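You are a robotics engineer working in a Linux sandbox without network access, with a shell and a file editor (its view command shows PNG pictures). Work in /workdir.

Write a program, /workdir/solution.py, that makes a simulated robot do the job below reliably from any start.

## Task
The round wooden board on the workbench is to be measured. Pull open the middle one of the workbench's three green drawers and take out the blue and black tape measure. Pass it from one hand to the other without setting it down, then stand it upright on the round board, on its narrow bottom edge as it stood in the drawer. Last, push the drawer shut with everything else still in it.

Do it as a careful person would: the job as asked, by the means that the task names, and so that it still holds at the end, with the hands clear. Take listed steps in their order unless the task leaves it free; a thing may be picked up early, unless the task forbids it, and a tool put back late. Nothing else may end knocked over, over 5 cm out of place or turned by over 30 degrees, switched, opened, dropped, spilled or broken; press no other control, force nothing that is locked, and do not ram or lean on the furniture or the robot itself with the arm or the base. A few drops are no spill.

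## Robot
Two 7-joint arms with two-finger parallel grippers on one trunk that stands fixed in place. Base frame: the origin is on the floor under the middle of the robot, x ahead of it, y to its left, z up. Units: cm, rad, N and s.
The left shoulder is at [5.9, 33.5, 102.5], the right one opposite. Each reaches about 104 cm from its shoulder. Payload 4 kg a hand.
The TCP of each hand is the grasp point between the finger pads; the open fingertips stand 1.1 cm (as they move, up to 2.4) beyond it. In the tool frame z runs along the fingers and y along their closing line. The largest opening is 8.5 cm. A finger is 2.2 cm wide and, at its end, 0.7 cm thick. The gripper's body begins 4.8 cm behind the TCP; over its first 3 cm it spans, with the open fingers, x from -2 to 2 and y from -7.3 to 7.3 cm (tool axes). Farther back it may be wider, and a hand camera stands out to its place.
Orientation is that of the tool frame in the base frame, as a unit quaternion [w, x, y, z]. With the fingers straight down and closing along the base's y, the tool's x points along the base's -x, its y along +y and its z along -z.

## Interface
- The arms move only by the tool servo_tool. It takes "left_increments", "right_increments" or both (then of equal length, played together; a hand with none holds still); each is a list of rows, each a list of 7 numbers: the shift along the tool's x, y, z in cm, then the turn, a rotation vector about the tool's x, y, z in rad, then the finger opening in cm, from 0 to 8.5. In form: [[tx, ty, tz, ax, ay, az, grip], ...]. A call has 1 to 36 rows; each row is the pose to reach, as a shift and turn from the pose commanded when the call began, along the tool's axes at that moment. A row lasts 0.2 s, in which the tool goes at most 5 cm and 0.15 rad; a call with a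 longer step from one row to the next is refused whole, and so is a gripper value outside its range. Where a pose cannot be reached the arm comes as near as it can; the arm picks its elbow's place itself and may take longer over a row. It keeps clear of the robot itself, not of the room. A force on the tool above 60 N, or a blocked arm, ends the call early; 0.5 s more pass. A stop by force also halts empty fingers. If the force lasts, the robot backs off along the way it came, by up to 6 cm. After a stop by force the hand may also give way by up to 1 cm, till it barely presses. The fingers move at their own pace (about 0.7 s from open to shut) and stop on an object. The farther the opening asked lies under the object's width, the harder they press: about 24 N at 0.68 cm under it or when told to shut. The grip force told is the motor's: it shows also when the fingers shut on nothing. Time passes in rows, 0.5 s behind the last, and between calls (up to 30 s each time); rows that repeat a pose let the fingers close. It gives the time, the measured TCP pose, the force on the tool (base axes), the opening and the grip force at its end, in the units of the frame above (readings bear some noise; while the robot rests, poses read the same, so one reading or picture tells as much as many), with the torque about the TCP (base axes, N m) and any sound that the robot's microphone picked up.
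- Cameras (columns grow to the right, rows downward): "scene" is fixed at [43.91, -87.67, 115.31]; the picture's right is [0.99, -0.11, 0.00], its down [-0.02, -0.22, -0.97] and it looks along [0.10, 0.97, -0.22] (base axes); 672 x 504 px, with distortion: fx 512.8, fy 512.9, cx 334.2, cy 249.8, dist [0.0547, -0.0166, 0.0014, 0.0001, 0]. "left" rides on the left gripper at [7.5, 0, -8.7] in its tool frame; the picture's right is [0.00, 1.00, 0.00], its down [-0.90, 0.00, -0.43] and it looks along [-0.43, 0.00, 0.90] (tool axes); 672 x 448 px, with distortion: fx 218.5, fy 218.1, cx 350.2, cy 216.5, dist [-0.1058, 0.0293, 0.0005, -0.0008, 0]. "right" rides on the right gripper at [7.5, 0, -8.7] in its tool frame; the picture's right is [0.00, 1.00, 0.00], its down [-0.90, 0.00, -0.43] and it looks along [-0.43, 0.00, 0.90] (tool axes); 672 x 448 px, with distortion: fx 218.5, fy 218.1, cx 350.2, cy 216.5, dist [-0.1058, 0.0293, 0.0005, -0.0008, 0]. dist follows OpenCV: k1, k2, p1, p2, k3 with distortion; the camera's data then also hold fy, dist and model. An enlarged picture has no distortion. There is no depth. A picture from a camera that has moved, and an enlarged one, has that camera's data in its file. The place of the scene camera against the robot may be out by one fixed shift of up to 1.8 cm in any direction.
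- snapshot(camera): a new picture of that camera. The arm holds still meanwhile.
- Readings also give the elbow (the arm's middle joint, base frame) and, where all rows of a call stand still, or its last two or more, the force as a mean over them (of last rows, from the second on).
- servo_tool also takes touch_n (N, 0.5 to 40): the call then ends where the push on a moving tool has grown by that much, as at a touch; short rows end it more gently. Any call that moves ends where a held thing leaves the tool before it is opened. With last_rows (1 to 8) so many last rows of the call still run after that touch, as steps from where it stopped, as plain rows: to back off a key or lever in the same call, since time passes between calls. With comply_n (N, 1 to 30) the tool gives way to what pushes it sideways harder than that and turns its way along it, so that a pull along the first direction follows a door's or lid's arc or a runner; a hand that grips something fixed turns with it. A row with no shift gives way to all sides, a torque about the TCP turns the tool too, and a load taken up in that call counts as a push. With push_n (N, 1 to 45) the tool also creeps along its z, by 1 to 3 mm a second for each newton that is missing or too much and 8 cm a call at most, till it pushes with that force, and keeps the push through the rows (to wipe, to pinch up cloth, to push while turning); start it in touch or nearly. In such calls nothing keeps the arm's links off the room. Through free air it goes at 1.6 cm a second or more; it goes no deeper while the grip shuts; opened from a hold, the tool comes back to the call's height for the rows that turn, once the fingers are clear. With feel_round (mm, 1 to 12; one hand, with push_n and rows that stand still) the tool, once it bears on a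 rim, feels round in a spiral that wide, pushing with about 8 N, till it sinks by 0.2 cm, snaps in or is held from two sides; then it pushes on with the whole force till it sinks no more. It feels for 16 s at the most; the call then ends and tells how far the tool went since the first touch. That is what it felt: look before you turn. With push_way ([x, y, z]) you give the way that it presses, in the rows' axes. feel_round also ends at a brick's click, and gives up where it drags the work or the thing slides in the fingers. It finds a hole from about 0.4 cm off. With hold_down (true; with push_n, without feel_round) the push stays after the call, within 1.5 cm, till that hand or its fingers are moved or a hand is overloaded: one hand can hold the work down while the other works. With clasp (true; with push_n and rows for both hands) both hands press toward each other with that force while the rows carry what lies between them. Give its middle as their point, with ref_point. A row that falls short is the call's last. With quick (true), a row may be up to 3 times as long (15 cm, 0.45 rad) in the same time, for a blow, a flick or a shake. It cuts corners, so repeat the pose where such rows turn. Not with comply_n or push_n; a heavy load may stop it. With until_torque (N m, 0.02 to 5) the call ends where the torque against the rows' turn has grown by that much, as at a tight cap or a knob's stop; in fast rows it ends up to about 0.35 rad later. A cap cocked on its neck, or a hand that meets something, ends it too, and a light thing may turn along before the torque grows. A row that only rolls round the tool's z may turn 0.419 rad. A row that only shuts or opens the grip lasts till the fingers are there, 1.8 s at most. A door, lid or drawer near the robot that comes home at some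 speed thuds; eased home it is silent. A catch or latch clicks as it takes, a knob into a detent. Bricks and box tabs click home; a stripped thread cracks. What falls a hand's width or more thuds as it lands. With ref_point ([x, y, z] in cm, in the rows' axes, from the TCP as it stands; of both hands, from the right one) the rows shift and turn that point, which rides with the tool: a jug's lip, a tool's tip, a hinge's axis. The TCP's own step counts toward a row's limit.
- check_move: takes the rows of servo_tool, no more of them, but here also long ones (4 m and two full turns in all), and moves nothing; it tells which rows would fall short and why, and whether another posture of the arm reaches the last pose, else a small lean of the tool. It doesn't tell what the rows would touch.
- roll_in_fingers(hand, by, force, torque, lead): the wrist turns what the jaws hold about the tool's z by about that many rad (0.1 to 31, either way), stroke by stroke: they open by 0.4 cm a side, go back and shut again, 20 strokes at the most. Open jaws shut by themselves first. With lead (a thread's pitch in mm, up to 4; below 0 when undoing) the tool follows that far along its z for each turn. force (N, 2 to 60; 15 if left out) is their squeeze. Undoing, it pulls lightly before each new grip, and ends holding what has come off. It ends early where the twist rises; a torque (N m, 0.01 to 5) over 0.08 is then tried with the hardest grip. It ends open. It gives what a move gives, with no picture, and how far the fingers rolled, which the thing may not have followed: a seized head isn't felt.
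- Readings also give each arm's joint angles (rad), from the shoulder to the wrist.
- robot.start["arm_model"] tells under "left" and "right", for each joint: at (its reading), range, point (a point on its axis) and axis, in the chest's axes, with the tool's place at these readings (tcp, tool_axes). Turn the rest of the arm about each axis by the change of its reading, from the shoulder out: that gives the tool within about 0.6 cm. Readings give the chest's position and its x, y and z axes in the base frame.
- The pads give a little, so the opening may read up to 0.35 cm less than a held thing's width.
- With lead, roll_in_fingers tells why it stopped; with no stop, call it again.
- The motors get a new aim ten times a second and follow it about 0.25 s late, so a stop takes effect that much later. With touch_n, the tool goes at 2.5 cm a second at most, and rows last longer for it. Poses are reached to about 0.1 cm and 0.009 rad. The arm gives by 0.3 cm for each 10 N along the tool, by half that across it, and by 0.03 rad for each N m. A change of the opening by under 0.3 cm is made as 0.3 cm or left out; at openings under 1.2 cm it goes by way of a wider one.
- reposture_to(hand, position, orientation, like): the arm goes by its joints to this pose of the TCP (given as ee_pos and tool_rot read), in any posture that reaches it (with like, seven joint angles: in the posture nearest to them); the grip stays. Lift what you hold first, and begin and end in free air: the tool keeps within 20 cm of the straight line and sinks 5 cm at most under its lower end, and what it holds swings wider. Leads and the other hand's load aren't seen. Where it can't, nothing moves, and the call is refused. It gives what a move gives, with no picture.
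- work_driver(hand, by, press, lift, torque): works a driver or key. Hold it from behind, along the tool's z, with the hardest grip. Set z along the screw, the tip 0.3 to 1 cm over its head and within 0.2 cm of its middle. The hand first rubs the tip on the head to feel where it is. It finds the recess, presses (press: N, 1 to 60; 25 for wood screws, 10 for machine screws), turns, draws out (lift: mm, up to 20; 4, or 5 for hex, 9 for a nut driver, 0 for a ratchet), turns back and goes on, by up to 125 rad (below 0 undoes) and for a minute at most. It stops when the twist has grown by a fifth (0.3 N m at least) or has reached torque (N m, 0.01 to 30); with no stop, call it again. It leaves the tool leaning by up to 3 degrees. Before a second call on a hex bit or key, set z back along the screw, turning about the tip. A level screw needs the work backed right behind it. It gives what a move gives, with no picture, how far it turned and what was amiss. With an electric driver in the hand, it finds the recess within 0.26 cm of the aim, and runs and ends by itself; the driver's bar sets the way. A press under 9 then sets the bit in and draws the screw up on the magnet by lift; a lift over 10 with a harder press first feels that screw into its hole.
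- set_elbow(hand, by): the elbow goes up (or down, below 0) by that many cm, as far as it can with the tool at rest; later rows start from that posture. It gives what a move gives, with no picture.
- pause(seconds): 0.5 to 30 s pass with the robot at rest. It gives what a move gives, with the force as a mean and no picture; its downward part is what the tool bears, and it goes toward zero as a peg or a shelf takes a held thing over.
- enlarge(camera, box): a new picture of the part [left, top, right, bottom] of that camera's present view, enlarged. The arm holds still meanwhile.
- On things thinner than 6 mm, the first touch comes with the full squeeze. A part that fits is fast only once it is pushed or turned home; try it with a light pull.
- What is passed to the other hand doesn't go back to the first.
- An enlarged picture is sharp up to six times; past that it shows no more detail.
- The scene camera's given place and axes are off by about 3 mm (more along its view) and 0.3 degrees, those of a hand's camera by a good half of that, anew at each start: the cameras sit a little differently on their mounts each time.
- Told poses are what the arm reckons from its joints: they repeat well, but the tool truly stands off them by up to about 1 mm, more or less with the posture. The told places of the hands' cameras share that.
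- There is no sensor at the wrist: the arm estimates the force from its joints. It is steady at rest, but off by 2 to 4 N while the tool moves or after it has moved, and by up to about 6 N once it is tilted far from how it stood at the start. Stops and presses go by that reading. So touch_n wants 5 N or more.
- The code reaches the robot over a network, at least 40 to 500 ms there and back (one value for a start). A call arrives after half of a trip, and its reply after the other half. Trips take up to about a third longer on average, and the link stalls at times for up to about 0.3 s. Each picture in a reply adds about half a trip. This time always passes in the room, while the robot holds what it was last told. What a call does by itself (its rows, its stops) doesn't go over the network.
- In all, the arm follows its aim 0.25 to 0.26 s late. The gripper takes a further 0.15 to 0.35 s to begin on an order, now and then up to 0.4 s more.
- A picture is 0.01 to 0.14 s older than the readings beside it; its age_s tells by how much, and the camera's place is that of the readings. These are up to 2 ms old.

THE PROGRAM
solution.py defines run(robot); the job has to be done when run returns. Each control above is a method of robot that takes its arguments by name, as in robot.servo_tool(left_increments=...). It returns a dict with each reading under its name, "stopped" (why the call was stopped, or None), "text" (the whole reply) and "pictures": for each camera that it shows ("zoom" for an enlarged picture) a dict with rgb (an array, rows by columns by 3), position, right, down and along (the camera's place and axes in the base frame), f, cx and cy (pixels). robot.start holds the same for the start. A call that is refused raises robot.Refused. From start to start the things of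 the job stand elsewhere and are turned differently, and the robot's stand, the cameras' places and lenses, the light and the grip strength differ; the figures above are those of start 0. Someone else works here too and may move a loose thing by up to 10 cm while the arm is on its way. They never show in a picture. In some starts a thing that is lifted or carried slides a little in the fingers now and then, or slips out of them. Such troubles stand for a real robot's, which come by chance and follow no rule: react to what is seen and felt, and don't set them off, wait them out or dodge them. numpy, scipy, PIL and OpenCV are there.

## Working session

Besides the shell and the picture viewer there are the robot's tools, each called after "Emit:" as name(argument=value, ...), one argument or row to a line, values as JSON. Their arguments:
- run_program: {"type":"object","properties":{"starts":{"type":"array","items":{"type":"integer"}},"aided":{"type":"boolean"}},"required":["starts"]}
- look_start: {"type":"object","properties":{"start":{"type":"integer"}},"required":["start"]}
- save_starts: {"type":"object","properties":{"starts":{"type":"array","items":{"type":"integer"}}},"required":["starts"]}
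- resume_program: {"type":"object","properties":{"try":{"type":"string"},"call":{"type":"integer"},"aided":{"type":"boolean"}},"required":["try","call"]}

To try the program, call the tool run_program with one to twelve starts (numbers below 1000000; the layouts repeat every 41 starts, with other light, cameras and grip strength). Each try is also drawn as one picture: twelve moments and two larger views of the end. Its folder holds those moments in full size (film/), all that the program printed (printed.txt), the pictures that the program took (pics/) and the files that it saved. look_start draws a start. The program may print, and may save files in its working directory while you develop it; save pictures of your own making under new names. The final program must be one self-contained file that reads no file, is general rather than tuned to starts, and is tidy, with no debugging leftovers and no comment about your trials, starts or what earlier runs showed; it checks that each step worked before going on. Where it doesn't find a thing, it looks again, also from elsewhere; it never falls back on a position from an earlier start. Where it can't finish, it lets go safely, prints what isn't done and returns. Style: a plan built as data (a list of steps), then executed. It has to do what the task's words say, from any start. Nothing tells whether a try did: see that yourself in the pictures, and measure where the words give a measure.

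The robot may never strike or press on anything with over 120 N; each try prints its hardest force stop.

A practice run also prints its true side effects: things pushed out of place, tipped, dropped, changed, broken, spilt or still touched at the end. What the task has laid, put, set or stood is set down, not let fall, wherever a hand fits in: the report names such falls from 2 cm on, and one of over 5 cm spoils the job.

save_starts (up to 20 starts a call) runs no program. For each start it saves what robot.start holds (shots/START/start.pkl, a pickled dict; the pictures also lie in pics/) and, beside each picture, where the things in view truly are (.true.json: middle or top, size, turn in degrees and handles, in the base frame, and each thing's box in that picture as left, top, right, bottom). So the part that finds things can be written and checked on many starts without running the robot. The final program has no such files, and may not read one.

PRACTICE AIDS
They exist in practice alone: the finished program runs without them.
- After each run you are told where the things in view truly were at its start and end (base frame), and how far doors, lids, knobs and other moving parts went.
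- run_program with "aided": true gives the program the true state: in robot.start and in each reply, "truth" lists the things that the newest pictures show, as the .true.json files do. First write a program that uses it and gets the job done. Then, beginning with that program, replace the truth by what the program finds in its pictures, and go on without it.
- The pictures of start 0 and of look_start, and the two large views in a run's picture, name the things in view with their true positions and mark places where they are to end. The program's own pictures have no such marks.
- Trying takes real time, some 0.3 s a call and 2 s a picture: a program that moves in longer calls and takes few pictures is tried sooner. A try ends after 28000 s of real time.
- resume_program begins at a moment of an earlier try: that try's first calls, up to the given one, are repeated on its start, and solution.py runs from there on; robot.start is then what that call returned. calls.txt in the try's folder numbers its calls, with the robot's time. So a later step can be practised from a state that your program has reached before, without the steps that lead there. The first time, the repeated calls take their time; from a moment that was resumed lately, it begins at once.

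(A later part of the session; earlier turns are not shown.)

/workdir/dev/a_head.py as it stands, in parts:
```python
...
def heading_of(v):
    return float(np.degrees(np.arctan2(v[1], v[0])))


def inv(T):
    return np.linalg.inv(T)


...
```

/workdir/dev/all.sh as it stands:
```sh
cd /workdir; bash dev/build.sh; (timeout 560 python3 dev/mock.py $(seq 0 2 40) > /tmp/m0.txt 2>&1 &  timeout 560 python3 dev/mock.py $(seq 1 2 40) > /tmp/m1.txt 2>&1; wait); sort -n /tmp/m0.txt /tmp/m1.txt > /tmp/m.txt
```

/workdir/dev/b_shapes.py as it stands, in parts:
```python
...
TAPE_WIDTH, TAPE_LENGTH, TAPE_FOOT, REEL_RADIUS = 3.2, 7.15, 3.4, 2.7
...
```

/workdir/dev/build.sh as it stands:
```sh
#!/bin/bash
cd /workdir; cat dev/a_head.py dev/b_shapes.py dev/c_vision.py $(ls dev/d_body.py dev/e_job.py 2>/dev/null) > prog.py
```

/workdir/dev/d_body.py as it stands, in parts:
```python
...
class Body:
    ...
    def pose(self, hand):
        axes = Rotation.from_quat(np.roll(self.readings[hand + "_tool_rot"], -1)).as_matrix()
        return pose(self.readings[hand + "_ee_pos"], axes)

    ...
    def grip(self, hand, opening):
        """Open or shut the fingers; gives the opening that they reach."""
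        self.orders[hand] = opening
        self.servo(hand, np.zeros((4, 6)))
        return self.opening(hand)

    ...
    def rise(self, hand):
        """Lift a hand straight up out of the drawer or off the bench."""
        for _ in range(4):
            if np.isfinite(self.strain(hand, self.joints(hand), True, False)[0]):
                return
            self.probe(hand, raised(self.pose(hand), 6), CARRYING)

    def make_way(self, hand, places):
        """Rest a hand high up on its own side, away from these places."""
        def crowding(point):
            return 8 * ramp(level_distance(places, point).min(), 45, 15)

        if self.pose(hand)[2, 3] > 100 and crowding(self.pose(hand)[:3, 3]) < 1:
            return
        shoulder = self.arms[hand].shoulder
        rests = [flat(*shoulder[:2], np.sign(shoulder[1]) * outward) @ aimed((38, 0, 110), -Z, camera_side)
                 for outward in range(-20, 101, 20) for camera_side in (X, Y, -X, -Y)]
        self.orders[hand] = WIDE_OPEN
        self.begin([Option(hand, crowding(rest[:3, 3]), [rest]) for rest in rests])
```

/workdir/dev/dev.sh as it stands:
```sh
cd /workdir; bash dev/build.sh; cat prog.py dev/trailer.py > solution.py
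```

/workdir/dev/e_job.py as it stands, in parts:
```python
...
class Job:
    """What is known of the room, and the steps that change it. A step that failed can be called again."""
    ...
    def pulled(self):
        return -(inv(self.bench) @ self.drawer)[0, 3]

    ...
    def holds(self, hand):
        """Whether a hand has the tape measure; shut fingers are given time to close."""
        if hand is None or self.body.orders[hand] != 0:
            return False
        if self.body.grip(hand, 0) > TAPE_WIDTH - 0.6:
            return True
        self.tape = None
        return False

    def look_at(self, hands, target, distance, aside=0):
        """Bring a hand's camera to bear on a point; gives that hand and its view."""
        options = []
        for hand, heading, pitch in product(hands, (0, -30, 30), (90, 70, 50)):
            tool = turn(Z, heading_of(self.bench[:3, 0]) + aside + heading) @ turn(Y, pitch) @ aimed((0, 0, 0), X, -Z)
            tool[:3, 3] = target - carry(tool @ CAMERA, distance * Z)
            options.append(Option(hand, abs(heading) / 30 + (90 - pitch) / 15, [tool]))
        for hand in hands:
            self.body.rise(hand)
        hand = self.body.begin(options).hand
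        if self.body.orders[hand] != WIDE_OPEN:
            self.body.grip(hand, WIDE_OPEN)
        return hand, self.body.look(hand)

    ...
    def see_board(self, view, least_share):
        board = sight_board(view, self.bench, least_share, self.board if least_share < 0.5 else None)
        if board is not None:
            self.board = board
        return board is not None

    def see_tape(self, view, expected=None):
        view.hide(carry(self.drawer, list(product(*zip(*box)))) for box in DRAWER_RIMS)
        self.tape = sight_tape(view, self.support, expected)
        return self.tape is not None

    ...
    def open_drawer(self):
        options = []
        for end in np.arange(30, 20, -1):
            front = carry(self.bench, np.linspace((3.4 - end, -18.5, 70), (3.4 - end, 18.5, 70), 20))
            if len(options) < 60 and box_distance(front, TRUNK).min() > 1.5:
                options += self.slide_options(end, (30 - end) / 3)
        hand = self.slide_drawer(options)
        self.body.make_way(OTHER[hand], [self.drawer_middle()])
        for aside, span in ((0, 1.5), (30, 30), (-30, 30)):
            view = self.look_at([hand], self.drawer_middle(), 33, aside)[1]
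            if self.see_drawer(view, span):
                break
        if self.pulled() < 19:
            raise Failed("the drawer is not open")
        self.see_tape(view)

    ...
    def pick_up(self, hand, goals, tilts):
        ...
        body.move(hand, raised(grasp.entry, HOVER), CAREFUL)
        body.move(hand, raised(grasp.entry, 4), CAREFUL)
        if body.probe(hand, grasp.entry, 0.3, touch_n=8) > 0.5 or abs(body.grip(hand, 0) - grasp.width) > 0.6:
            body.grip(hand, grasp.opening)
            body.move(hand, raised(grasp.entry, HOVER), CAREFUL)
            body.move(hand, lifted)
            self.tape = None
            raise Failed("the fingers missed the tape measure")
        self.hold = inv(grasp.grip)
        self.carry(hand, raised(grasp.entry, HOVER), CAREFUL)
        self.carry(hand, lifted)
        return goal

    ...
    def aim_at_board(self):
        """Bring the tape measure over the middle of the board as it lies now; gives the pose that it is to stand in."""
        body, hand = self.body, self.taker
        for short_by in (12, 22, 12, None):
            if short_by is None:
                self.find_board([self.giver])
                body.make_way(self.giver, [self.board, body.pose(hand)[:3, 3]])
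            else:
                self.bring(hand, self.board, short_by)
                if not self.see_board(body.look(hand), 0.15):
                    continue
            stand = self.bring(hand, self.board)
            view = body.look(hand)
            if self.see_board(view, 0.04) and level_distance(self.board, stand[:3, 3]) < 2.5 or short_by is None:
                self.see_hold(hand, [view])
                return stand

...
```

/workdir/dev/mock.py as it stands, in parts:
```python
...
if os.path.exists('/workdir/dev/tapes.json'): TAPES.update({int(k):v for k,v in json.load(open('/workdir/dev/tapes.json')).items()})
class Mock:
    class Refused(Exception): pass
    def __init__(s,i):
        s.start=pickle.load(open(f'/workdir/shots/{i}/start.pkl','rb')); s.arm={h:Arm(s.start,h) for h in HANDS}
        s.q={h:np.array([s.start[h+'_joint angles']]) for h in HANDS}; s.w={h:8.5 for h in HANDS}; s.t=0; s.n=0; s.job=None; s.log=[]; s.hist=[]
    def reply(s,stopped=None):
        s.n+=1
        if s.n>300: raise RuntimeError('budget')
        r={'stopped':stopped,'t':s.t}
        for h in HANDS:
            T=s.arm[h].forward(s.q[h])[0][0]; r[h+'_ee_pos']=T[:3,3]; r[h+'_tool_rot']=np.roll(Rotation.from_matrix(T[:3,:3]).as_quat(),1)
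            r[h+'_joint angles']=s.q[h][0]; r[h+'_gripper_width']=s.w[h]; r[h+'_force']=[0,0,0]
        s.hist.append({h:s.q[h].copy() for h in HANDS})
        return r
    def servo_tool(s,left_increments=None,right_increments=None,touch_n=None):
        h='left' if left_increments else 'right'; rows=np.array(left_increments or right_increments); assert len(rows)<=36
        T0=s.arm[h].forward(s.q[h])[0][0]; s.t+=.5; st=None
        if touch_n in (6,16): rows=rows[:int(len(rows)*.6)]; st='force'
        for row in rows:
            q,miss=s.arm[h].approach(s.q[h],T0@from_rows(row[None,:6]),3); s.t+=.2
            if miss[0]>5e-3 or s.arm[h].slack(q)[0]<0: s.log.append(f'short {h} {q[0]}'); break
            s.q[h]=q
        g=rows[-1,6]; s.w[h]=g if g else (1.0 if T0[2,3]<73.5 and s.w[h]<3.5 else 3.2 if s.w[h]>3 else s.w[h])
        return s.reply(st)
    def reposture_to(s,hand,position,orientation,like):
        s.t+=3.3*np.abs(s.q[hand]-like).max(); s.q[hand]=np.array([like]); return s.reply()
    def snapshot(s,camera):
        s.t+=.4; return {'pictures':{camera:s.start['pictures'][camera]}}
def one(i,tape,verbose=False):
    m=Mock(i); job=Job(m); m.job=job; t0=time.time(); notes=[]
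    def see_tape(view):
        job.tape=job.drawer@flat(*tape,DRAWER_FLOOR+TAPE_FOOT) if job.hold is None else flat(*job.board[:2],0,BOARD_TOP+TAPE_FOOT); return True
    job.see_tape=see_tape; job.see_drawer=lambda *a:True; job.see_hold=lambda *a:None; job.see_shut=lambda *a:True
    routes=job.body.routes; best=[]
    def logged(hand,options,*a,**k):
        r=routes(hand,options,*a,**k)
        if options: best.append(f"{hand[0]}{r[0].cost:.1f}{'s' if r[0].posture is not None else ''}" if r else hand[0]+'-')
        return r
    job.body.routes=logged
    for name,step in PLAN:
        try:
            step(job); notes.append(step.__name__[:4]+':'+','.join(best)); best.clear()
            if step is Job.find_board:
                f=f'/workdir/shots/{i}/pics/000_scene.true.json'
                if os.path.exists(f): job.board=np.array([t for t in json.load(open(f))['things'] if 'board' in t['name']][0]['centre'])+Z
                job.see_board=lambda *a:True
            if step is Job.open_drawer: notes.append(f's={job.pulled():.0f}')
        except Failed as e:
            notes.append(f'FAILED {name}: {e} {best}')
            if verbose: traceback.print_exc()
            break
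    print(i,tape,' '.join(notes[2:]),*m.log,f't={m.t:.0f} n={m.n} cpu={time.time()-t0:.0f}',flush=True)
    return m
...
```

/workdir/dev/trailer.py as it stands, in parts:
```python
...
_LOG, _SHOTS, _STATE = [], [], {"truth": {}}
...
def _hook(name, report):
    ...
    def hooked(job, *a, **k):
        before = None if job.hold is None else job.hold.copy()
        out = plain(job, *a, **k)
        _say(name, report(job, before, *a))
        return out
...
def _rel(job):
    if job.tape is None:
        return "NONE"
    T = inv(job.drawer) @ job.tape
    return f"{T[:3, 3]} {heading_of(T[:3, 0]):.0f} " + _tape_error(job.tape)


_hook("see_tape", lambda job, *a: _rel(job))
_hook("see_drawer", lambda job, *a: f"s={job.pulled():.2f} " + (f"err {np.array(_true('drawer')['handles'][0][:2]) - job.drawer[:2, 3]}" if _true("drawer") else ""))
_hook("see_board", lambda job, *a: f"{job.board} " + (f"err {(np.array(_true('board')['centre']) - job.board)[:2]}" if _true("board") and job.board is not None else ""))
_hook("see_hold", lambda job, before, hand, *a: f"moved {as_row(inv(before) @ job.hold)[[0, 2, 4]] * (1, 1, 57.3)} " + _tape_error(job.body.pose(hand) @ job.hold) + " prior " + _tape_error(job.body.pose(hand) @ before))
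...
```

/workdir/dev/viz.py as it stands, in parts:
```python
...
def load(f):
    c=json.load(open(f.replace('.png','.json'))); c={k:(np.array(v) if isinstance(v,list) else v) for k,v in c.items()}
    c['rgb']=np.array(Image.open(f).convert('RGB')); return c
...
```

```bash
cd /workdir && python3 - <<'E'
p='dev/e_job.py'; s=open(p).read()
s=s.replace('''        if hand is None or self.body.orders[hand] != 0:
            return False
        if self.body.grip(hand, 0) > TAPE_WIDTH - 0.6:
            return True
        self.tape = None
        return False
''','''        return hand is not None and self.body.orders[hand] == 0 and self.body.grip(hand, 0) > TAPE_WIDTH - 0.6
''')
s=s.replace('''        self.hold = inv(grasp.grip)
''','''        self.tape, self.hold = None, inv(grasp.grip)
''')
s=s.replace('''            self.body.rise(hand)
            self.body.make_way(''','''            self.body.make_way(''')
s=s.replace("(12, 22, 12, None)","(12, 18, 12, None)")
open(p,'w').write(s)
p='dev/d_body.py'; s=open(p).read()
s=s.replace('''        if self.pose(hand)[2, 3] > 100 and crowding''','''        self.rise(hand)
        if self.pose(hand)[2, 3] > 100 and crowding''')
open(p,'w').write(s)
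p='dev/mock.py'; s=open(p).read()
s=s.replace("def see_tape(view):","def see_tape(view,e=None):").replace("job.see_hold=lambda *a:None; job.see_shut=lambda *a:True","job.see_hold=lambda *a:np.zeros(2)\n    def see_board(*a):\n        job.board=BOARDS[i]; return True\n    job.see_board=see_board")
a=s.index("            if step is Job.find_board"); b=s.index("            if step is Job.open_drawer")
s=s[:a]+s[b:]
s=s.replace("class Mock:","""BOARDS={1:(73.5,-9.5),7:(93.5,-12.5),11:(87.6,.2),16:(93.5,-2.5),22:(86.5,-7.5),26:(71.3,48.3),35:(88,.5),39:(81,3.5)}
for i in range(41):
    f=f'/workdir/shots/{i}/pics/000_scene.true.json'
    if os.path.exists(f): BOARDS[i]=[t for t in json.load(open(f))['things'] if 'board' in t['name']][0]['centre'][:2]
    BOARDS[i]=np.array([*BOARDS[i],87.])
class Mock:""")
s=s.replace("notes[2:]","notes[1:]")
open(p,'w').write(s)
p='dev/trailer.py'; s=open(p).read()
s=s.replace('''_hook("see_board", lambda job, *a: f"{job.board} "''','''_hook("see_board", lambda job, before, view, share: f"{_STATE['out']} {share} {job.board} "''')
s=s.replace('''        out = plain(job, *a, **k)
''','''        out = _STATE["out"] = plain(job, *a, **k)
''')
s=s.replace('''f"s={job.pulled():.2f} "''','''f"{_STATE['out']} s={job.pulled():.2f} "''')
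s=s.replace('''{heading_of(T[:3, 0]):.0f} " + _tape''','''{heading_of(T[:3, 0]):.0f} up={T[2, 2]:.0f} " + _tape''')
open(p,'w').write(s)
E
bash dev/all.sh; cut -c1-200 /tmp/m.txt
```

```text
0 (9.9, 12.8, 178) find:l4.1,r1.9 open:l1.1,r1.8,r0.3,l0.5 s=28 take:r1.7s,l5.3 pass:r0.9 stan:l0.2,r1.8,r1.8 clea:r0.2 shut:l1.2s,r2.1s clea:l0.4 t=123 n=52 cpu=8
1 [14.3, 10.1, 60] find:l4.1s,r2.9 open:l2.0,r1.1,l0.2,r0.6 s=28 take:r0.2,r1.6s,l2.9 pass:r0.4 stan:l0.3,r1.0,r0.8 clea:r0.2 shut:l2.0s,r1.5s clea:r0.4 t=131 n=55 cpu=9
2 (12.7, 9.1, -2) find:l3.4,r1.6 open:l3.5,r3.3,l0.2,r0.9 s=23 take:r0.3,r2.1s,l3.1 pass:r0.9s stan:l0.3,r1.4,r1.1 clea:r0.7 shut:l2.0s,r0.9 clea:r0.4 t=126 n=54 cpu=8
3 [13.6, 8.4, -169] find:l3.5,r2.0s open:l2.8,r3.7,r0.2,l0.6 s=23 take:r1.9s,l3.4s pass:r0.5 stan:l0.3,r0.9,r0.8 clea:r0.8s shut:l1.4s,r2.2s clea:l1.2s t=143 n=59 cpu=8
4 (10.4, 12.5, -155) find:l4.6s,r2.8 open:l3.5,r1.1,l0.5,r0.5 s=28 take:r0.1,r1.9s,l5.6s pass:r0.8s stan:l0.4,r1.0,r0.8 clea:l0.1,r0.5 shut:l2.2s,r1.3s clea:r0.8 t=138 n=58 cpu=9
5 (11.6, 12.2, 160) find:l3.0,r2.8 open:l1.1,r0.5,l0.2,r0.5 s=30 take:r0.2,r2.5s,l3.9 pass:r0.6s stan:l0.2,r0.4,r0.4 clea:r0.3 shut:l1.8s,r1.4s clea:r1.0s t=133 n=56 cpu=8
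6 (10.4, 11.5, -176) find:l4.3s,r2.8 open:l1.4,r0.5,l0.3,r0.6 s=30 take:r0.1,r2.3s,l3.6 pass:r0.7s stan:l0.3,r0.8,r0.8 clea:r0.3 shut:l2.0s,r1.4s clea:r1.0s t=133 n=55 cpu=9
7 (16.5, 4.9, 91) find:l3.5s,r1.5 open:l3.6,r2.8,l0.3,r0.6 s=23 take:r0.2,r1.9s,l3.3 pass:r0.7s stan:l0.3,r1.6,r1.4 clea:r0.7s shut:l2.0s,r1.5s clea:r1.2s t=135 n=57 cpu=8
8 (16.5, 4.9, 91) find:l3.5,r1.5 open:l3.5,r3.4,l0.2,r0.5 s=23 take:r0.3,r1.9s,l3.4 pass:r1.0s stan:l0.3,r1.8,r1.6 clea:r0.5 shut:l1.9s,r1.2s clea:r1.2s t=128 n=55 cpu=9
9 (13, 8.8, -177) find:l4.0,r2.8 open:l0.5,r0.9,r0.2,l0.5 s=30 take:r2.5s,l3.5s pass:r0.6 stan:l0.2,r1.4,r1.0 clea:r0.7s shut:l1.3s,r1.4 clea:l0.4 t=127 n=55 cpu=9
10 (15.2, 8.3, -89) find:l3.7,r2.9 open:l-,r1.9,l0.2,r0.6 s=28 take:l2.2s,r3.5s pass:l0.8s stan:r0.5s,l1.1,l1.1 clea:l0.3 shut:l2.7s,r1.7s clea:r0.3 t=135 n=56 cpu=9
11 [12.4, 9.3, 130] find:l2.6,r2.8 open:l-,r3.2,l0.3,r0.5 s=23 take:r0.1,r1.7s,l2.4 pass:r0.7s stan:l0.2,r1.7,r1.4 clea:r0.7s shut:l2.8s,r1.5s clea:r0.8 t=130 n=56 cpu=9
12 (16.1, -7.3, 93) find:l3.9,r2.8 open:l1.0,r0.5,l0.2,r0.6 s=30 take:r0.2,r2.0s,l2.6 pass:r0.4 stan:l0.2,r1.0,r1.0 clea:r0.2 shut:l1.9s,r1.4s clea:r1.0s t=138 n=55 cpu=9
13 [12.4, 9.3, 130] find:l-,r1.9s open:l2.1s,r4.7s,r0.2,l1.1 s=29 take:r5.5s,l7.3s pass:r2.3s stan:l0.2,r1.4,r0.9 clea:r0.8s shut:l1.4s,r2.6s clea:l0.4 t=148 n=59 cpu=7
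14 [9.95, 12.09, 68] find:l3.7s,r3.8 open:l1.0,r-,l1.3s s=30 take:r5.5s,l14.0 pass:r2.6s stan:l0.4,r1.3,r1.2 clea:r0.3 shut:l0.8,r- clea:l0.3 t=137 n=55 cpu=6
15 [15.6, -2.5, -91] find:l3.2,r2.1 open:l2.8,r-,r0.6,l0.6 s=23 take:r1.6s,l3.5s pass:r0.7s stan:l0.2,r0.3,r0.3 clea:r0.2 shut:l1.6s,r2.2s clea:l1.2s t=132 n=56 cpu=8
16 (9.9, 12.8, 178) find:l1.8,r2.8 open:l-,r2.9,l0.3,r0.5 s=23 take:r0.1,r2.3s,l5.5 pass:r1.5s stan:l0.3,r2.6,r2.4 clea:r0.5 shut:l2.8s,r1.2s clea:r0.3 t=125 n=54 cpu=8
17 (13.5, 11.9, 138) find:l3.3,r2.8 open:l1.3,r0.7,l0.3,r0.8 s=30 take:r0.1,r2.4s,l2.9 pass:r0.9s stan:l0.1,r1.1,r1.0 clea:r0.3 shut:l2.0s,r1.4s clea:r0.4 t=134 n=55 cpu=9
18 (11.2, 12.2, -100) find:l3.3,r1.5 open:l2.6,r3.4,r0.3,l0.6 s=24 take:r2.0s,l3.8s pass:r0.8s stan:l0.2,r1.7,r1.4 clea:r0.7s shut:l1.4s,r2.2s clea:l0.4 t=132 n=57 cpu=9
19 [13.6, 8.4, -169] find:l2.8,r2.8 open:l2.9,r1.4,l0.2,r0.9 s=30 take:r0.2,r2.4s,l3.1 pass:r1.1s stan:l0.2,r0.5,r0.4 clea:r0.6 shut:l2.5s,r1.2s clea:r0.8s t=129 n=55 cpu=10
20 (10.4, 12.5, -155) find:l4.1s,r2.8 open:l2.3,r1.6,l0.2,r0.5 s=28 take:r0.2,r1.8s,l5.4s pass:r0.8s stan:l0.4,r0.8,r0.7 clea:r0.3 shut:l1.8,r1.4s clea:r1.1s t=139 n=58 cpu=10
21 (11.6, 12.2, 160) find:l3.6s,r1.5 open:l3.5,r3.4,l0.2,r0.6 s=23 take:r0.2,r1.6s,l3.7 pass:r0.7s stan:l0.3,r0.8,r0.7 clea:r0.4 shut:l2.0s,r1.3s clea:r1.2s t=128 n=56 cpu=10
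22 (10.4, 11.5, -176) find:l3.0,r2.8 open:l4.7,r1.1,l0.2,r0.5 s=28 take:r0.2,r2.0s,l4.0 pass:r0.9s stan:l0.3,r1.3,r1.1 clea:r0.6 shut:l2.0s,r1.0 clea:r0.3 t=126 n=54 cpu=10
23 (16.5, 4.9, 91) find:l3.7,r2.8 open:l-,r1.5,l0.3,r0.6 s=28 take:r0.1,r1.8s,l2.3 pass:r0.5 stan:l0.2,r1.3,r0.8 clea:r0.8s shut:l2.8s,r1.7s clea:r0.9s t=134 n=56 cpu=10
24 (13, 8.8, -177) find:l3.5,r2.8 open:l3.8,r1.1,l0.2,r0.6 s=28 take:r0.1,r1.7s,l2.5 pass:r0.5s stan:l0.2,r0.4,r0.3 clea:r0.3 shut:l2.0s,r1.4s clea:r0.8 t=130 n=54 cpu=10
25 (15.2, 8.3, -89) find:l3.4,r2.8 open:l5.3s,r1.1,l0.2,r0.5 s=28 take:r0.1,r1.8s,l2.5 pass:r0.7s stan:l0.2,r0.6,r0.6 clea:r0.4 shut:l2.0s,r1.3s clea:r0.8 t=132 n=55 cpu=10
26 [15.6, -2.5, -91] find:l2.4,r3.1 open:l-,r3.3s,l0.2,r0.9 s=23 take:l4.8s,r7.7s pass:l1.8s stan:r0.7s,l1.5,l1.1 clea:l1.1 shut:l2.6s,r1.6s clea:r0.4 t=144 n=59 cpu=7
27 [12.4, 9.3, 130] find:l2.0,r2.8 open:l-,r3.1,l0.4,r0.5 s=23 take:l0.1,l2.1s,r3.9s pass:l0.9s stan:r0.2,l1.1,l1.0 clea:l0.5 shut:l2.8s,r1.3s clea:r0.3 t=136 n=57 cpu=9
28 [9.95, 12.09, 68] find:l2.9,r1.5 open:l2.8,r-,r0.3,l0.6 s=23 take:r1.6s,l6.3s pass:r0.7s stan:l0.2,r0.9,r0.6 clea:r0.5 shut:l1.5s,r1.7 clea:l0.4 t=130 n=56 cpu=8
29 (13.5, 11.9, 138) find:l1.8,r2.8 open:l5.4,r3.0,l0.3,r0.5 s=23 take:r0.2,r2.2s,l3.2 pass:r0.9s stan:l0.3,r2.1,r1.5 clea:r0.7 shut:l2.8s,r1.1s clea:r0.8 t=126 n=54 cpu=9
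30 (11.2, 12.2, -100) find:l4.1,r2.9 open:l5.6,r1.2,l0.2,r0.6 s=28 take:r0.1,r1.3,l3.1 pass:r0.3 stan:l0.2,r0.9,r0.8 clea:r0.4 shut:l2.0s,r1.4s clea:r0.9 t=130 n=54 cpu=10
31 [15.6, -2.5, -91] find:l3.6s,r1.5 open:l3.5,r3.5,l0.2,r0.9 s=23 take:r0.3,r1.9s,l3.4 pass:r0.8s stan:l0.3,r1.4,r1.3 clea:r0.6 shut:l2.0s,r0.9 clea:r0.4 t=129 n=54 cpu=9
32 (9.9, 12.8, 178) find:l1.9,r2.8 open:l-,r3.7,l0.2,r0.5 s=23 take:r0.2,r1.8s,l5.3 pass:r1.3s stan:l0.2,r1.7,r1.4 clea:r0.7 shut:l2.7s,r0.8 clea:r0.3 t=129 n=55 cpu=7
33 [14.3, 10.1, 60] find:l3.3s,r2.8 open:l7.5s,r1.1,l0.4,r0.5 s=28 take:r0.2,r2.1s,l3.3s pass:r1.0s stan:l0.2,r1.3,r1.3 clea:r0.5 shut:l2.8s,r1.2s clea:r0.9s t=131 n=56 cpu=8
34 (12.7, 9.1, -2) find:l3.3,r1.6 open:l3.5,r3.0,l0.2,r0.5 s=23 take:r0.3,r2.0s,l2.9 pass:r0.8s stan:l0.3,r1.1,r1.0 clea:r0.5 shut:l2.0s,r1.2s clea:r1.2s t=128 n=56 cpu=8
35 [13.6, 8.4, -169] find:l1.7,r2.8 open:l5.0,r2.9,l0.3,r0.5 s=23 take:l0.0,l1.8s,r3.3s pass:l0.6s stan:r0.4,l0.4,l0.4 clea:l0.3 shut:l2.8s,r1.0 clea:r1.0 t=128 n=55 cpu=8
36 (10.4, 12.5, -155) find:l3.9,r1.5 open:l2.4,r4.1,r0.3,l0.6 s=24 take:r2.0s,l5.5s pass:r0.8s stan:l2.6,r1.0,r0.8 clea:r0.4 shut:l1.5s,r2.1s clea:l1.2s t=136 n=56 cpu=9
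37 (11.6, 12.2, 160) find:l4.1,r1.5 open:l2.8,r3.8,r0.2,l0.6 s=23 take:r1.4s,l3.6 pass:r0.5s stan:l0.9,r0.7,r0.7 clea:r0.2 shut:l1.2s,r2.1s clea:l0.4 t=123 n=52 cpu=9
38 (10.4, 11.5, -176) find:l3.5s,r1.8 open:l3.6,r3.3,l0.3,r0.6 s=23 take:r0.2,r1.5s,l3.0 pass:r0.6s stan:l0.3,r0.8,r0.7 clea:r0.4 shut:l1.9s,r1.3s clea:r0.9 t=125 n=55 cpu=9
39 (16.5, 4.9, 91) find:l2.5,r2.8 open:l-,r3.0,l0.3,r0.5 s=23 take:r0.2,r1.5s,l2.9 pass:r0.7s stan:l0.2,r1.2,r1.1 clea:r0.5 shut:l2.9s,r1.4s clea:r0.3 t=128 n=55 cpu=9
40 (13, 8.8, -177) find:l3.0,r1.8 open:l3.5,r3.3,l0.2,r0.9 s=23 take:r0.3,r2.1s,l3.1 pass:r1.0s stan:l0.2,r1.2,r1.0 clea:r0.6 shut:l1.9s,r1.2s clea:r0.9 t=125 n=54 cpu=9
```

```bash
cd /workdir && bash dev/dev.sh && python3 -c "import solution"
```

```text
(no output)
```

Emit:
run_program(
  starts=[52,55,56,60,20,21,22,23,24,25,27,28],
  aided=true,
)

```text
start 52: the program ran to its end; ended at 157 s after 63 calls; force stops 0; side effects: none; picture: runs/014_start52/film.png
truly, at the start (base frame, cm): measuring drawer middle [71.9, 13.0, 71.5], slid to 0.0 (shut 0.0, open 32.0); cherry cheese board middle [87.6, 0.2, 86.0], turned -9.0 degrees; sanding disc middle [83.5, 30.0, 85.6], turned -91.0 degrees; disc tray middle [83.5, 30.0, 85.9], turned 90.0 degrees
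truly, at the end (base frame, cm): measuring drawer middle [71.9, 13.0, 71.5], slid to 0.0 (shut 0.0, open 32.0); tape measure middle [89.5, 1.2, 90.3], turned -158.0 degrees; cherry cheese board middle [87.6, 0.2, 86.0], turned -9.0 degrees; red-capped centre marker middle [25.5, 95.2, 107.2], turned 0.0 degrees; hex key middle [28.5, 95.6, 97.4], turned 0.0 degrees; steel drift pin middle [24.2, 93.4, 93.2], turned 0.0 degrees; round magnet middle [30.0, 96.8, 88.4], turned 0.0 degrees
truly, parts that move: measuring drawer slides from 0 (shut) to 320 (open) mm: 0 at the start, 0 to 223.9 on the way, 0 at the end; abrasives drawer slides from 0 (shut) to 320 (open) mm: 0 at the start, 0 to 0 on the way, 0 at the end; rest clamp lever turns from 0 (shut) to 70 (open) degrees: 0 at the start, 0 to 0 on the way, 0 at the end; tool rest turns from -30 (shut) to 10 (open) degrees: -0 at the start, -0 to -0 on the way, -0 at the end; finishes cupboard door turns from 0 (shut) to 105 (open) degrees: 0 at the start, 0 to 0 on the way, 0 at the end; lathe parts drawer slides from 0 (shut) to 320 (open) mm: 0 at the start, 0 to 0 on the way, 0 at the end
Done.

start 55: the program ran to its end; ended at 57 s after 25 calls; force stops 0; side effects: none; picture: runs/014_start55/film.png
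truly, at the start (base frame, cm): measuring drawer middle [95.4, 0.8, 71.5], slid to 0.0 (shut 0.0, open 32.0); cherry cheese board middle [92.5, -19.1, 86.0], turned 36.0 degrees; hand brush middle [69.0, -39.2, 88.9], turned 47.0 degrees
truly, at the end (base frame, cm): measuring drawer middle [74.7, 21.5, 71.5], slid to 29.25 (shut 0.0, open 32.0); tape measure middle [75.9, 37.3, 71.9], turned 23.0 degrees; cherry cheese board middle [92.5, -19.1, 86.0], turned 36.0 degrees; hand brush middle [69.0, -39.2, 88.9], turned 47.0 degrees
truly, parts that move: measuring drawer slides from 0 (shut) to 320 (open) mm: 0 at the start, 0 to 292.5 on the way, 292.5 at the end; lathe parts drawer slides from 0 (shut) to 320 (open) mm: 0 at the start, 0 to 0 on the way, 0 at the end; calliper leg turns from 0 (shut) to 70 (open) degrees: 0 at the start, 0 to 0 on the way, 0 at the end
take the tape measure out: the tape measure could not be gripped
take the tape measure out: the tape measure could not be gripped
take the tape measure out: the tape measure could not be gripped
take the tape measure out: the tape measure could not be gripped
Not done: take the tape measure out; pass it to the other hand; stand it on the round board; move the hands away; push the drawer shut; clear the hands

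start 56: the program ran to its end; ended at 168 s after 62 calls; force stops 0; side effects: none; picture: runs/014_start56/film.png
truly, at the start (base frame, cm): 
truly, at the end (base frame, cm): measuring drawer middle [71.8, -7.0, 71.5], slid to 0.08 (shut 0.0, open 32.0); tape measure middle [70.9, -19.5, 90.3], turned -128.0 degrees; cherry cheese board middle [71.1, -19.3, 86.0], turned 89.0 degrees; rest clamp lever middle [58.3, 67.2, 95.0], turned to 0.0 degrees (shut 0.0, open 70.0); tool rest middle [55.4, 73.4, 103.6], turned to -0.0 degrees (shut -30.0, open 10.0); hex key middle [28.5, 75.6, 97.4], turned 0.0 degrees; round magnet middle [28.5, 77.1, 98.1], turned 0.0 degrees; steel drift pin middle [24.2, 73.4, 93.2], turned 0.0 degrees; base clamp lever middle [57.8, 65.3, 80.6], turned to 0.0 degrees (shut 0.0, open 60.0); round magnet middle [30.0, 76.8, 88.4], turned 0.0 degrees
truly, parts that move: measuring drawer slides from 0 (shut) to 320 (open) mm: 0 at the start, 0 to 224.4 on the way, 0.8 at the end; abrasives drawer slides from 0 (shut) to 320 (open) mm: 0 at the start, 0 to 0 on the way, 0 at the end; finishes cupboard door turns from 0 (shut) to 105 (open) degrees: 0 at the start, 0 to 0 on the way, 0 at the end; lathe parts drawer slides from 0 (shut) to 320 (open) mm: 0 at the start, 0 to 0 on the way, 0 at the end; rest clamp lever turns from 0 (shut) to 70 (open) degrees: 0 at the start, 0 to 0 on the way, 0 at the end; tool rest turns from -30 (shut) to 10 (open) degrees: -0 at the start, -0 to -0 on the way, -0 at the end; base clamp lever turns from 0 (shut) to 60 (open) degrees: 0 at the start, 0 to 0 on the way, 0 at the end; belt door turns from 0 (shut) to 85 (open) degrees: 0 at the start, 0 to 0 on the way, 0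 at the end
Done.

start 60: the program ran to its end; ended at 171 s after 62 calls; force stops 0; side effects: none; picture: runs/014_start60/film.png
truly, at the start (base frame, cm): measuring drawer middle [81.9, 13.0, 71.5], slid to 0.0 (shut 0.0, open 32.0); cherry cheese board middle [86.1, -6.7, 86.0], turned 79.0 degrees
truly, at the end (base frame, cm): measuring drawer middle [81.9, 13.0, 71.5], slid to -0.0 (shut 0.0, open 32.0); tape measure middle [86.0, -6.8, 90.3], turned -162.0 degrees; cherry cheese board middle [86.1, -6.7, 86.0], turned 79.0 degrees
truly, parts that move: measuring drawer slides from 0 (shut) to 320 (open) mm: 0 at the start, 0 to 295.5 on the way, -0 at the end; lathe parts drawer slides from 0 (shut) to 320 (open) mm: 0 at the start, 0 to 0 on the way, 0 at the end; abrasives drawer slides from 0 (shut) to 320 (open) mm: 0 at the start, 0 to 0 on the way, 0 at the end; calliper leg turns from 0 (shut) to 70 (open) degrees: 0 at the start, 0 to 0 on the way, 0 at the end; belt door turns from 0 (shut) to 85 (open) degrees: 0 at the start, 0 to 0 on the way, 0 at the end
Done.

start 20: the program ran to its end; ended at 167 s after 63 calls; force stops 0; side effects: none; picture: runs/014_start20/film.png
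truly, at the start (base frame, cm): measuring drawer middle [76.9, 3.0, 71.5], slid to 0.0 (shut 0.0, open 32.0); cherry cheese board middle [77.6, -13.2, 86.0], turned 60.0 degrees
truly, at the end (base frame, cm): measuring drawer middle [76.9, 3.0, 71.5], slid to -0.0 (shut 0.0, open 32.0); tape measure middle [78.3, -12.7, 90.3], turned 37.0 degrees; cherry cheese board middle [77.6, -13.2, 86.0], turned 60.0 degrees; red-capped centre marker middle [30.5, 85.2, 107.2], turned 0.0 degrees; hook magnet middle [34.0, 86.6, 107.7], turned 0.0 degrees; hex key middle [33.5, 85.6, 97.4], turned 0.0 degrees; steel drift pin middle [29.2, 83.4, 93.2], turned 0.0 degrees; belt door middle [16.8, 87.4, 103.0], turned to 0.0 degrees (shut 0.0, open 85.0); round magnet middle [35.0, 86.8, 88.4], turned 0.0 degrees; tool rest middle [60.4, 83.4, 103.6], turned to -0.0 degrees (shut -30.0, open 10.0); rest clamp lever middle [63.3, 77.2, 95.0], turned to 0.0 degrees (shut 0.0, open 70.0); start button middle [18.0, 90.1, 118.8], slid to -0.0 (shut 0.0, open 0.4); stop button middle [13.0, 90.1, 118.8], slid to -0.0 (shut 0.0, open 0.4); base clamp lever middle [62.8, 75.3, 80.6], turned to 0.0 degrees (shut 0.0, open 60.0)
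truly, parts that move: measuring drawer slides from 0 (shut) to 320 (open) mm: 0 at the start, 0 to 274.5 on the way, -0 at the end; lathe parts drawer slides from 0 (shut) to 320 (open) mm: 0 at the start, 0 to 0 on the way, 0 at the end; belt door turns from 0 (shut) to 85 (open) degrees: 0 at the start, 0 to 0 on the way, 0 at the end; tool rest turns from -30 (shut) to 10 (open) degrees: -0 at the start, -0 to -0 on the way, -0 at the end; rest clamp lever turns from 0 (shut) to 70 (open) degrees: 0 at the start, 0 to 0 on the way, 0 at the end; belt tension lever turns from 0 (shut) to 22 (open) degrees: -0 at the start, -0 to -0 on the way, -0 at the end; base clamp lever turns from 0 (shut) to 60 (open) degrees: 0 at the start, 0 to 0 on the way, 0 at the end; calliper leg turns from 0 (shut) to 70 (open) degrees: 0 at the start, 0 to 0 on the way, 0 at the end
Done.

start 21: the program ran to its end; ended at 175 s after 64 calls; force stops 0; side effects: none; picture: runs/014_start21/film.png
truly, at the start (base frame, cm): measuring drawer middle [71.9, 3.0, 71.5], slid to 0.0 (shut 0.0, open 32.0); cherry cheese board middle [75.0, -12.1, 86.0], turned -67.0 degrees
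truly, at the end (base frame, cm): measuring drawer middle [71.9, 3.0, 71.5], slid to 0.0 (shut 0.0, open 32.0); tape measure middle [75.4, -12.0, 90.3], turned 37.0 degrees; cherry cheese board middle [75.0, -12.1, 86.0], turned -67.0 degrees; hand brush middle [81.5, -44.0, 88.9], turned 92.0 degrees
truly, parts that move: measuring drawer slides from 0 (shut) to 320 (open) mm: 0 at the start, 0 to 223.3 on the way, 0 at the end; rest clamp lever turns from 0 (shut) to 70 (open) degrees: 0 at the start, 0 to 0 on the way, 0 at the end; base clamp lever turns from 0 (shut) to 60 (open) degrees: 0 at the start, 0 to 0 on the way, 0 at the end; abrasives drawer slides from 0 (shut) to 320 (open) mm: 0 at the start, 0 to 0 on the way, 0 at the end; finishes cupboard door turns from 0 (shut) to 105 (open) degrees: 0 at the start, 0 to 0 on the way, 0 at the end; lathe parts drawer slides from 0 (shut) to 320 (open) mm: 0 at the start, 0 to 0 on the way, 0 at the end; tool rest turns from -30 (shut) to 10 (open) degrees: -0 at the start, -0 to -0 on the way, -0 at the end
Done.

start 22: the program ran to its end; ended at 49 s after 17 calls; force stops 0; side effects: none; picture: runs/014_start22/film.png
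truly, at the start (base frame, cm): 
truly, at the end (base frame, cm): measuring drawer middle [49.4, 8.0, 71.5], slid to 27.45 (shut 0.0, open 32.0); tape measure middle [42.3, 21.8, 71.9], turned 169.0 degrees; cherry cheese board middle [86.8, -7.3, 86.0], turned -160.0 degrees
truly, parts that move: measuring drawer slides from 0 (shut) to 320 (open) mm: 274.5 at the start, 274.5 to 274.5 on the way, 274.5 at the end; calliper leg turns from 0 (shut) to 70 (open) degrees: 0 at the start, 0 to 0 on the way, 0 at the end
take the tape measure out: the tape measure could not be gripped
take the tape measure out: the tape measure could not be gripped
take the tape measure out: the tape measure could not be gripped
take the tape measure out: the tape measure could not be gripped
Not done: take the tape measure out; pass it to the other hand; stand it on the round board; move the hands away; push the drawer shut; clear the hands

start 23: the program ran to its end; ended at 158 s after 63 calls; force stops 0; side effects: none; picture: runs/014_start23/film.png
truly, at the start (base frame, cm): measuring drawer middle [76.9, 13.0, 71.5], slid to 0.0 (shut 0.0, open 32.0); cherry cheese board middle [85.7, -0.2, 86.0], turned 76.0 degrees
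truly, at the end (base frame, cm): measuring drawer middle [76.9, 13.0, 71.5], slid to 0.0 (shut 0.0, open 32.0); tape measure middle [86.0, -0.3, 90.3], turned 23.0 degrees; cherry cheese board middle [85.7, -0.2, 86.0], turned 76.0 degrees
truly, parts that move: measuring drawer slides from 0 (shut) to 320 (open) mm: 0 at the start, 0 to 274 on the way, 0 at the end; lathe parts drawer slides from 0 (shut) to 320 (open) mm: 0 at the start, 0 to 0 on the way, 0 at the end; rest clamp lever turns from 0 (shut) to 70 (open) degrees: 0 at the start, 0 to 0 on the way, 0 at the end; tool rest turns from -30 (shut) to 10 (open) degrees: -0 at the start, -0 to -0 on the way, -0 at the end; calliper leg turns from 0 (shut) to 70 (open) degrees: 0 at the start, 0 to 0 on the way, 0 at the end; finishes cupboard door turns from 0 (shut) to 105 (open) degrees: 0 at the start, 0 to 0 on the way, 0 at the end; abrasives drawer slides from 0 (shut) to 320 (open) mm: 0 at the start, 0 to 0 on the way, 0 at the end; belt door turns from 0 (shut) to 85 (open) degrees: 0 at the start, 0 to 0 on the way, 0 at the end
Done.

start 24: the program ran to its end; ended at 172 s after 63 calls; force stops 0; side effects: none; picture: runs/014_start24/film.png
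truly, at the start (base frame, cm): measuring drawer middle [76.9, 8.0, 71.5], slid to 0.0 (shut 0.0, open 32.0); cherry cheese board middle [86.0, -2.4, 86.0], turned -2.0 degrees
truly, at the end (base frame, cm): measuring drawer middle [76.9, 8.0, 71.5], slid to -0.0 (shut 0.0, open 32.0); tape measure middle [85.9, -2.6, 90.3], turned -139.0 degrees; cherry cheese board middle [86.0, -2.4, 86.0], turned -2.0 degrees; belt door middle [16.8, 92.4, 103.0], turned to 0.0 degrees (shut 0.0, open 85.0); tool rest middle [60.4, 88.3, 103.6], turned to -0.0 degrees (shut -30.0, open 10.0); rest clamp lever middle [63.3, 82.2, 95.0], turned to 0.0 degrees (shut 0.0, open 70.0); stop button middle [13.0, 95.1, 118.8], slid to -0.0 (shut 0.0, open 0.4); belt tension lever middle [1.5, 84.1, 96.8], turned to -0.0 degrees (shut 0.0, open 22.0)
truly, parts that move: measuring drawer slides from 0 (shut) to 320 (open) mm: 0 at the start, 0 to 276.3 on the way, -0 at the end; lathe parts drawer slides from 0 (shut) to 320 (open) mm: 0 at the start, 0 to 0 on the way, 0 at the end; speed dial turns from 0 (shut) to 270 (open) degrees: 54 at the start, 54 to 54 on the way, 54 at the end; belt door turns from 0 (shut) to 85 (open) degrees: 0 at the start, 0 to 0 on the way, 0 at the end; tool rest turns from -30 (shut) to 10 (open) degrees: -0 at the start, -0 to -0 on the way, -0 at the end; rest clamp lever turns from 0 (shut) to 70 (open) degrees: 0 at the start, 0 to 0 on the way, 0 at the end; start button slides from 0 (shut) to 4 (open) mm: -0 at the start, -0 to -0 on the way, -0 at the end; stop button slides from 0 (shut) to 4 (open) mm: -0 at the start, -0 to -0 on the way, -0 at the end
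Done.

start 25: the program ran to its end; ended at 177 s after 63 calls; force stops 0; side effects: none; picture: runs/014_start25/film.png
truly, at the start (base frame, cm): measuring drawer middle [76.9, 8.0, 71.5], slid to 0.0 (shut 0.0, open 32.0); cherry cheese board middle [89.9, -6.6, 86.0], turned -151.0 degrees
truly, at the end (base frame, cm): measuring drawer middle [76.9, 8.0, 71.5], slid to -0.0 (shut 0.0, open 32.0); tape measure middle [89.9, -6.4, 90.3], turned -162.0 degrees; cherry cheese board middle [89.9, -6.6, 86.0], turned -151.0 degrees
truly, parts that move: measuring drawer slides from 0 (shut) to 320 (open) mm: 0 at the start, 0 to 275.4 on the way, -0 at the end; lathe parts drawer slides from 0 (shut) to 320 (open) mm: 0 at the start, 0 to 0 on the way, 0 at the end; rest clamp lever turns from 0 (shut) to 70 (open) degrees: 0 at the start, 0 to 0 on the way, 0 at the end; calliper leg turns from 0 (shut) to 70 (open) degrees: 0 at the start, 0 to 0 on the way, 0 at the end; abrasives drawer slides from 0 (shut) to 320 (open) mm: 0 at the start, 0 to 0 on the way, 0 at the end; finishes cupboard door turns from 0 (shut) to 105 (open) degrees: 0 at the start, 0 to 0 on the way, 0 at the end; belt door turns from 0 (shut) to 85 (open) degrees: 0 at the start, 0 to 0 on the way, 0 at the end
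Done.

start 27: the program ran to its end; ended at 162 s after 64 calls; force stops 0; side effects: none; picture: runs/014_start27/film.png
truly, at the start (base frame, cm): measuring drawer middle [71.9, 13.0, 71.5], slid to 0.0 (shut 0.0, open 32.0); cherry cheese board middle [91.2, 1.8, 86.0], turned -90.0 degrees
truly, at the end (base frame, cm): measuring drawer middle [71.9, 13.0, 71.5], slid to -0.0 (shut 0.0, open 32.0); tape measure middle [91.4, 2.0, 90.3], turned -40.0 degrees; cherry cheese board middle [91.2, 1.8, 86.0], turned -90.0 degrees; red-capped centre marker middle [25.5, 95.2, 107.2], turned 0.0 degrees; hex key middle [28.5, 95.6, 97.4], turned 0.0 degrees; steel drift pin middle [24.2, 93.4, 93.2], turned 0.0 degrees; belt door middle [11.8, 97.4, 103.0], turned to 0.0 degrees (shut 0.0, open 85.0); start button middle [13.0, 100.1, 118.8], slid to -0.0 (shut 0.0, open 0.4); stop button middle [8.0, 100.1, 118.8], slid to -0.0 (shut 0.0, open 0.4); tool rest middle [55.4, 93.3, 103.6], turned to -0.0 degrees (shut -30.0, open 10.0); rest clamp lever middle [58.3, 87.2, 95.0], turned to 0.0 degrees (shut 0.0, open 70.0); hand brush middle [81.5, -34.0, 88.9], turned 92.0 degrees; direction switch middle [0.0, 100.3, 118.8], turned to 0.0 degrees (shut 0.0, open 90.0)
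truly, parts that move: measuring drawer slides from 0 (shut) to 320 (open) mm: 0 at the start, 0 to 221.1 on the way, -0 at the end; rest clamp lever turns from 0 (shut) to 70 (open) degrees: 0 at the start, 0 to 0 on the way, 0 at the end; tool rest turns from -30 (shut) to 10 (open) degrees: -0 at the start, -0 to -0 on the way, -0 at the end; speed dial turns from 0 (shut) to 270 (open) degrees: 54 at the start, 54 to 54 on the way, 54 at the end; belt door turns from 0 (shut) to 85 (open) degrees: 0 at the start, 0 to 0 on the way, 0 at the end; start button slides from 0 (shut) to 4 (open) mm: -0 at the start, -0 to -0 on the way, -0 at the end; stop button slides from 0 (shut) to 4 (open) mm: -0 at the start, -0 to -0 on the way, -0 at the end; abrasives drawer slides from 0 (shut) to 320 (open) mm: 0 at the start, 0 to 0 on the way, 0 at the end
Done.

start 28: the program ran to its end; ended at 45 s after 16 calls; force stops 0; side effects: none; picture: runs/014_start28/film.png
truly, at the start (base frame, cm): measuring drawer middle [71.9, -2.0, 71.5], slid to 0.0 (shut 0.0, open 32.0); cherry cheese board middle [70.3, -21.4, 86.0], turned 90.0 degrees; hand brush middle [81.5, -48.9, 88.9], turned 92.0 degrees; lathe parts drawer middle [71.9, -39.2, 71.5], slid to 0.0 (shut 0.0, open 32.0)
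truly, at the end (base frame, cm): measuring drawer middle [49.3, -2.0, 71.5], slid to 22.56 (shut 0.0, open 32.0); tape measure middle [44.7, 11.1, 71.9], turned -169.0 degrees; cherry cheese board middle [70.3, -21.4, 86.0], turned 90.0 degrees; red-capped centre marker middle [25.5, 80.2, 107.2], turned 0.0 degrees; hook magnet middle [29.0, 81.6, 107.7], turned 0.0 degrees; hex key middle [28.5, 80.6, 97.4], turned 0.0 degrees; tool rest middle [55.4, 78.4, 103.6], turned to -0.0 degrees (shut -30.0, open 10.0); steel drift pin middle [24.2, 78.4, 93.2], turned 0.0 degrees; speed dial middle [20.9, 83.6, 117.5], turned to 54.0 degrees (shut 0.0, open 270.0); rest clamp lever middle [58.3, 72.2, 95.0], turned to 0.0 degrees (shut 0.0, open 70.0); round magnet middle [30.0, 81.8, 88.4], turned 0.0 degrees; belt door middle [11.8, 82.4, 103.0], turned to 0.0 degrees (shut 0.0, open 85.0); base clamp lever middle [57.8, 70.3, 80.6], turned to 0.0 degrees (shut 0.0, open 60.0); cherry bowl blank middle [54.2, 95.4, 108.0], turned 90.0 degrees; tool rest base middle [55.7, 88.5, 88.1], slid to 0.0 (shut -11.0, open 2.0); lathe spindle middle [10.1, 95.0, 108.0], turned to -0.0 degrees (shut 0.0, open 360.0)
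truly, parts that move: measuring drawer slides from 0 (shut) to 320 (open) mm: 0 at the start, 0 to 225.6 on the way, 225.6 at the end; lathe parts drawer slides from 0 (shut) to 320 (open) mm: 0 at the start, 0 to 0 on the way, 0 at the end; tool rest turns from -30 (shut) to 10 (open) degrees: -0 at the start, -0 to -0 on the way, -0 at the end; speed dial turns from 0 (shut) to 270 (open) degrees: 54 at the start, 54 to 54 on the way, 54 at the end; rest clamp lever turns from 0 (shut) to 70 (open) degrees: 0 at the start, 0 to 0 on the way, 0 at the end; belt door turns from 0 (shut) to 85 (open) degrees: 0 at the start, 0 to 0 on the way, 0 at the end; base clamp lever turns from 0 (shut) to 60 (open) degrees: 0 at the start, 0 to 0 on the way, 0 at the end; tool rest base slides from -110 (shut) to 20 (open) mm: 0 at the start, 0 to 0 on the way, 0 at the end
take the tape measure out: the tape measure could not be gripped
take the tape measure out: the tape measure could not be gripped
take the tape measure out: the tape measure could not be gripped
take the tape measure out: the tape measure could not be gripped
Not done: take the tape measure out; pass it to the other hand; stand it on the round board; move the hands away; push the drawer shut; clear the hands
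```

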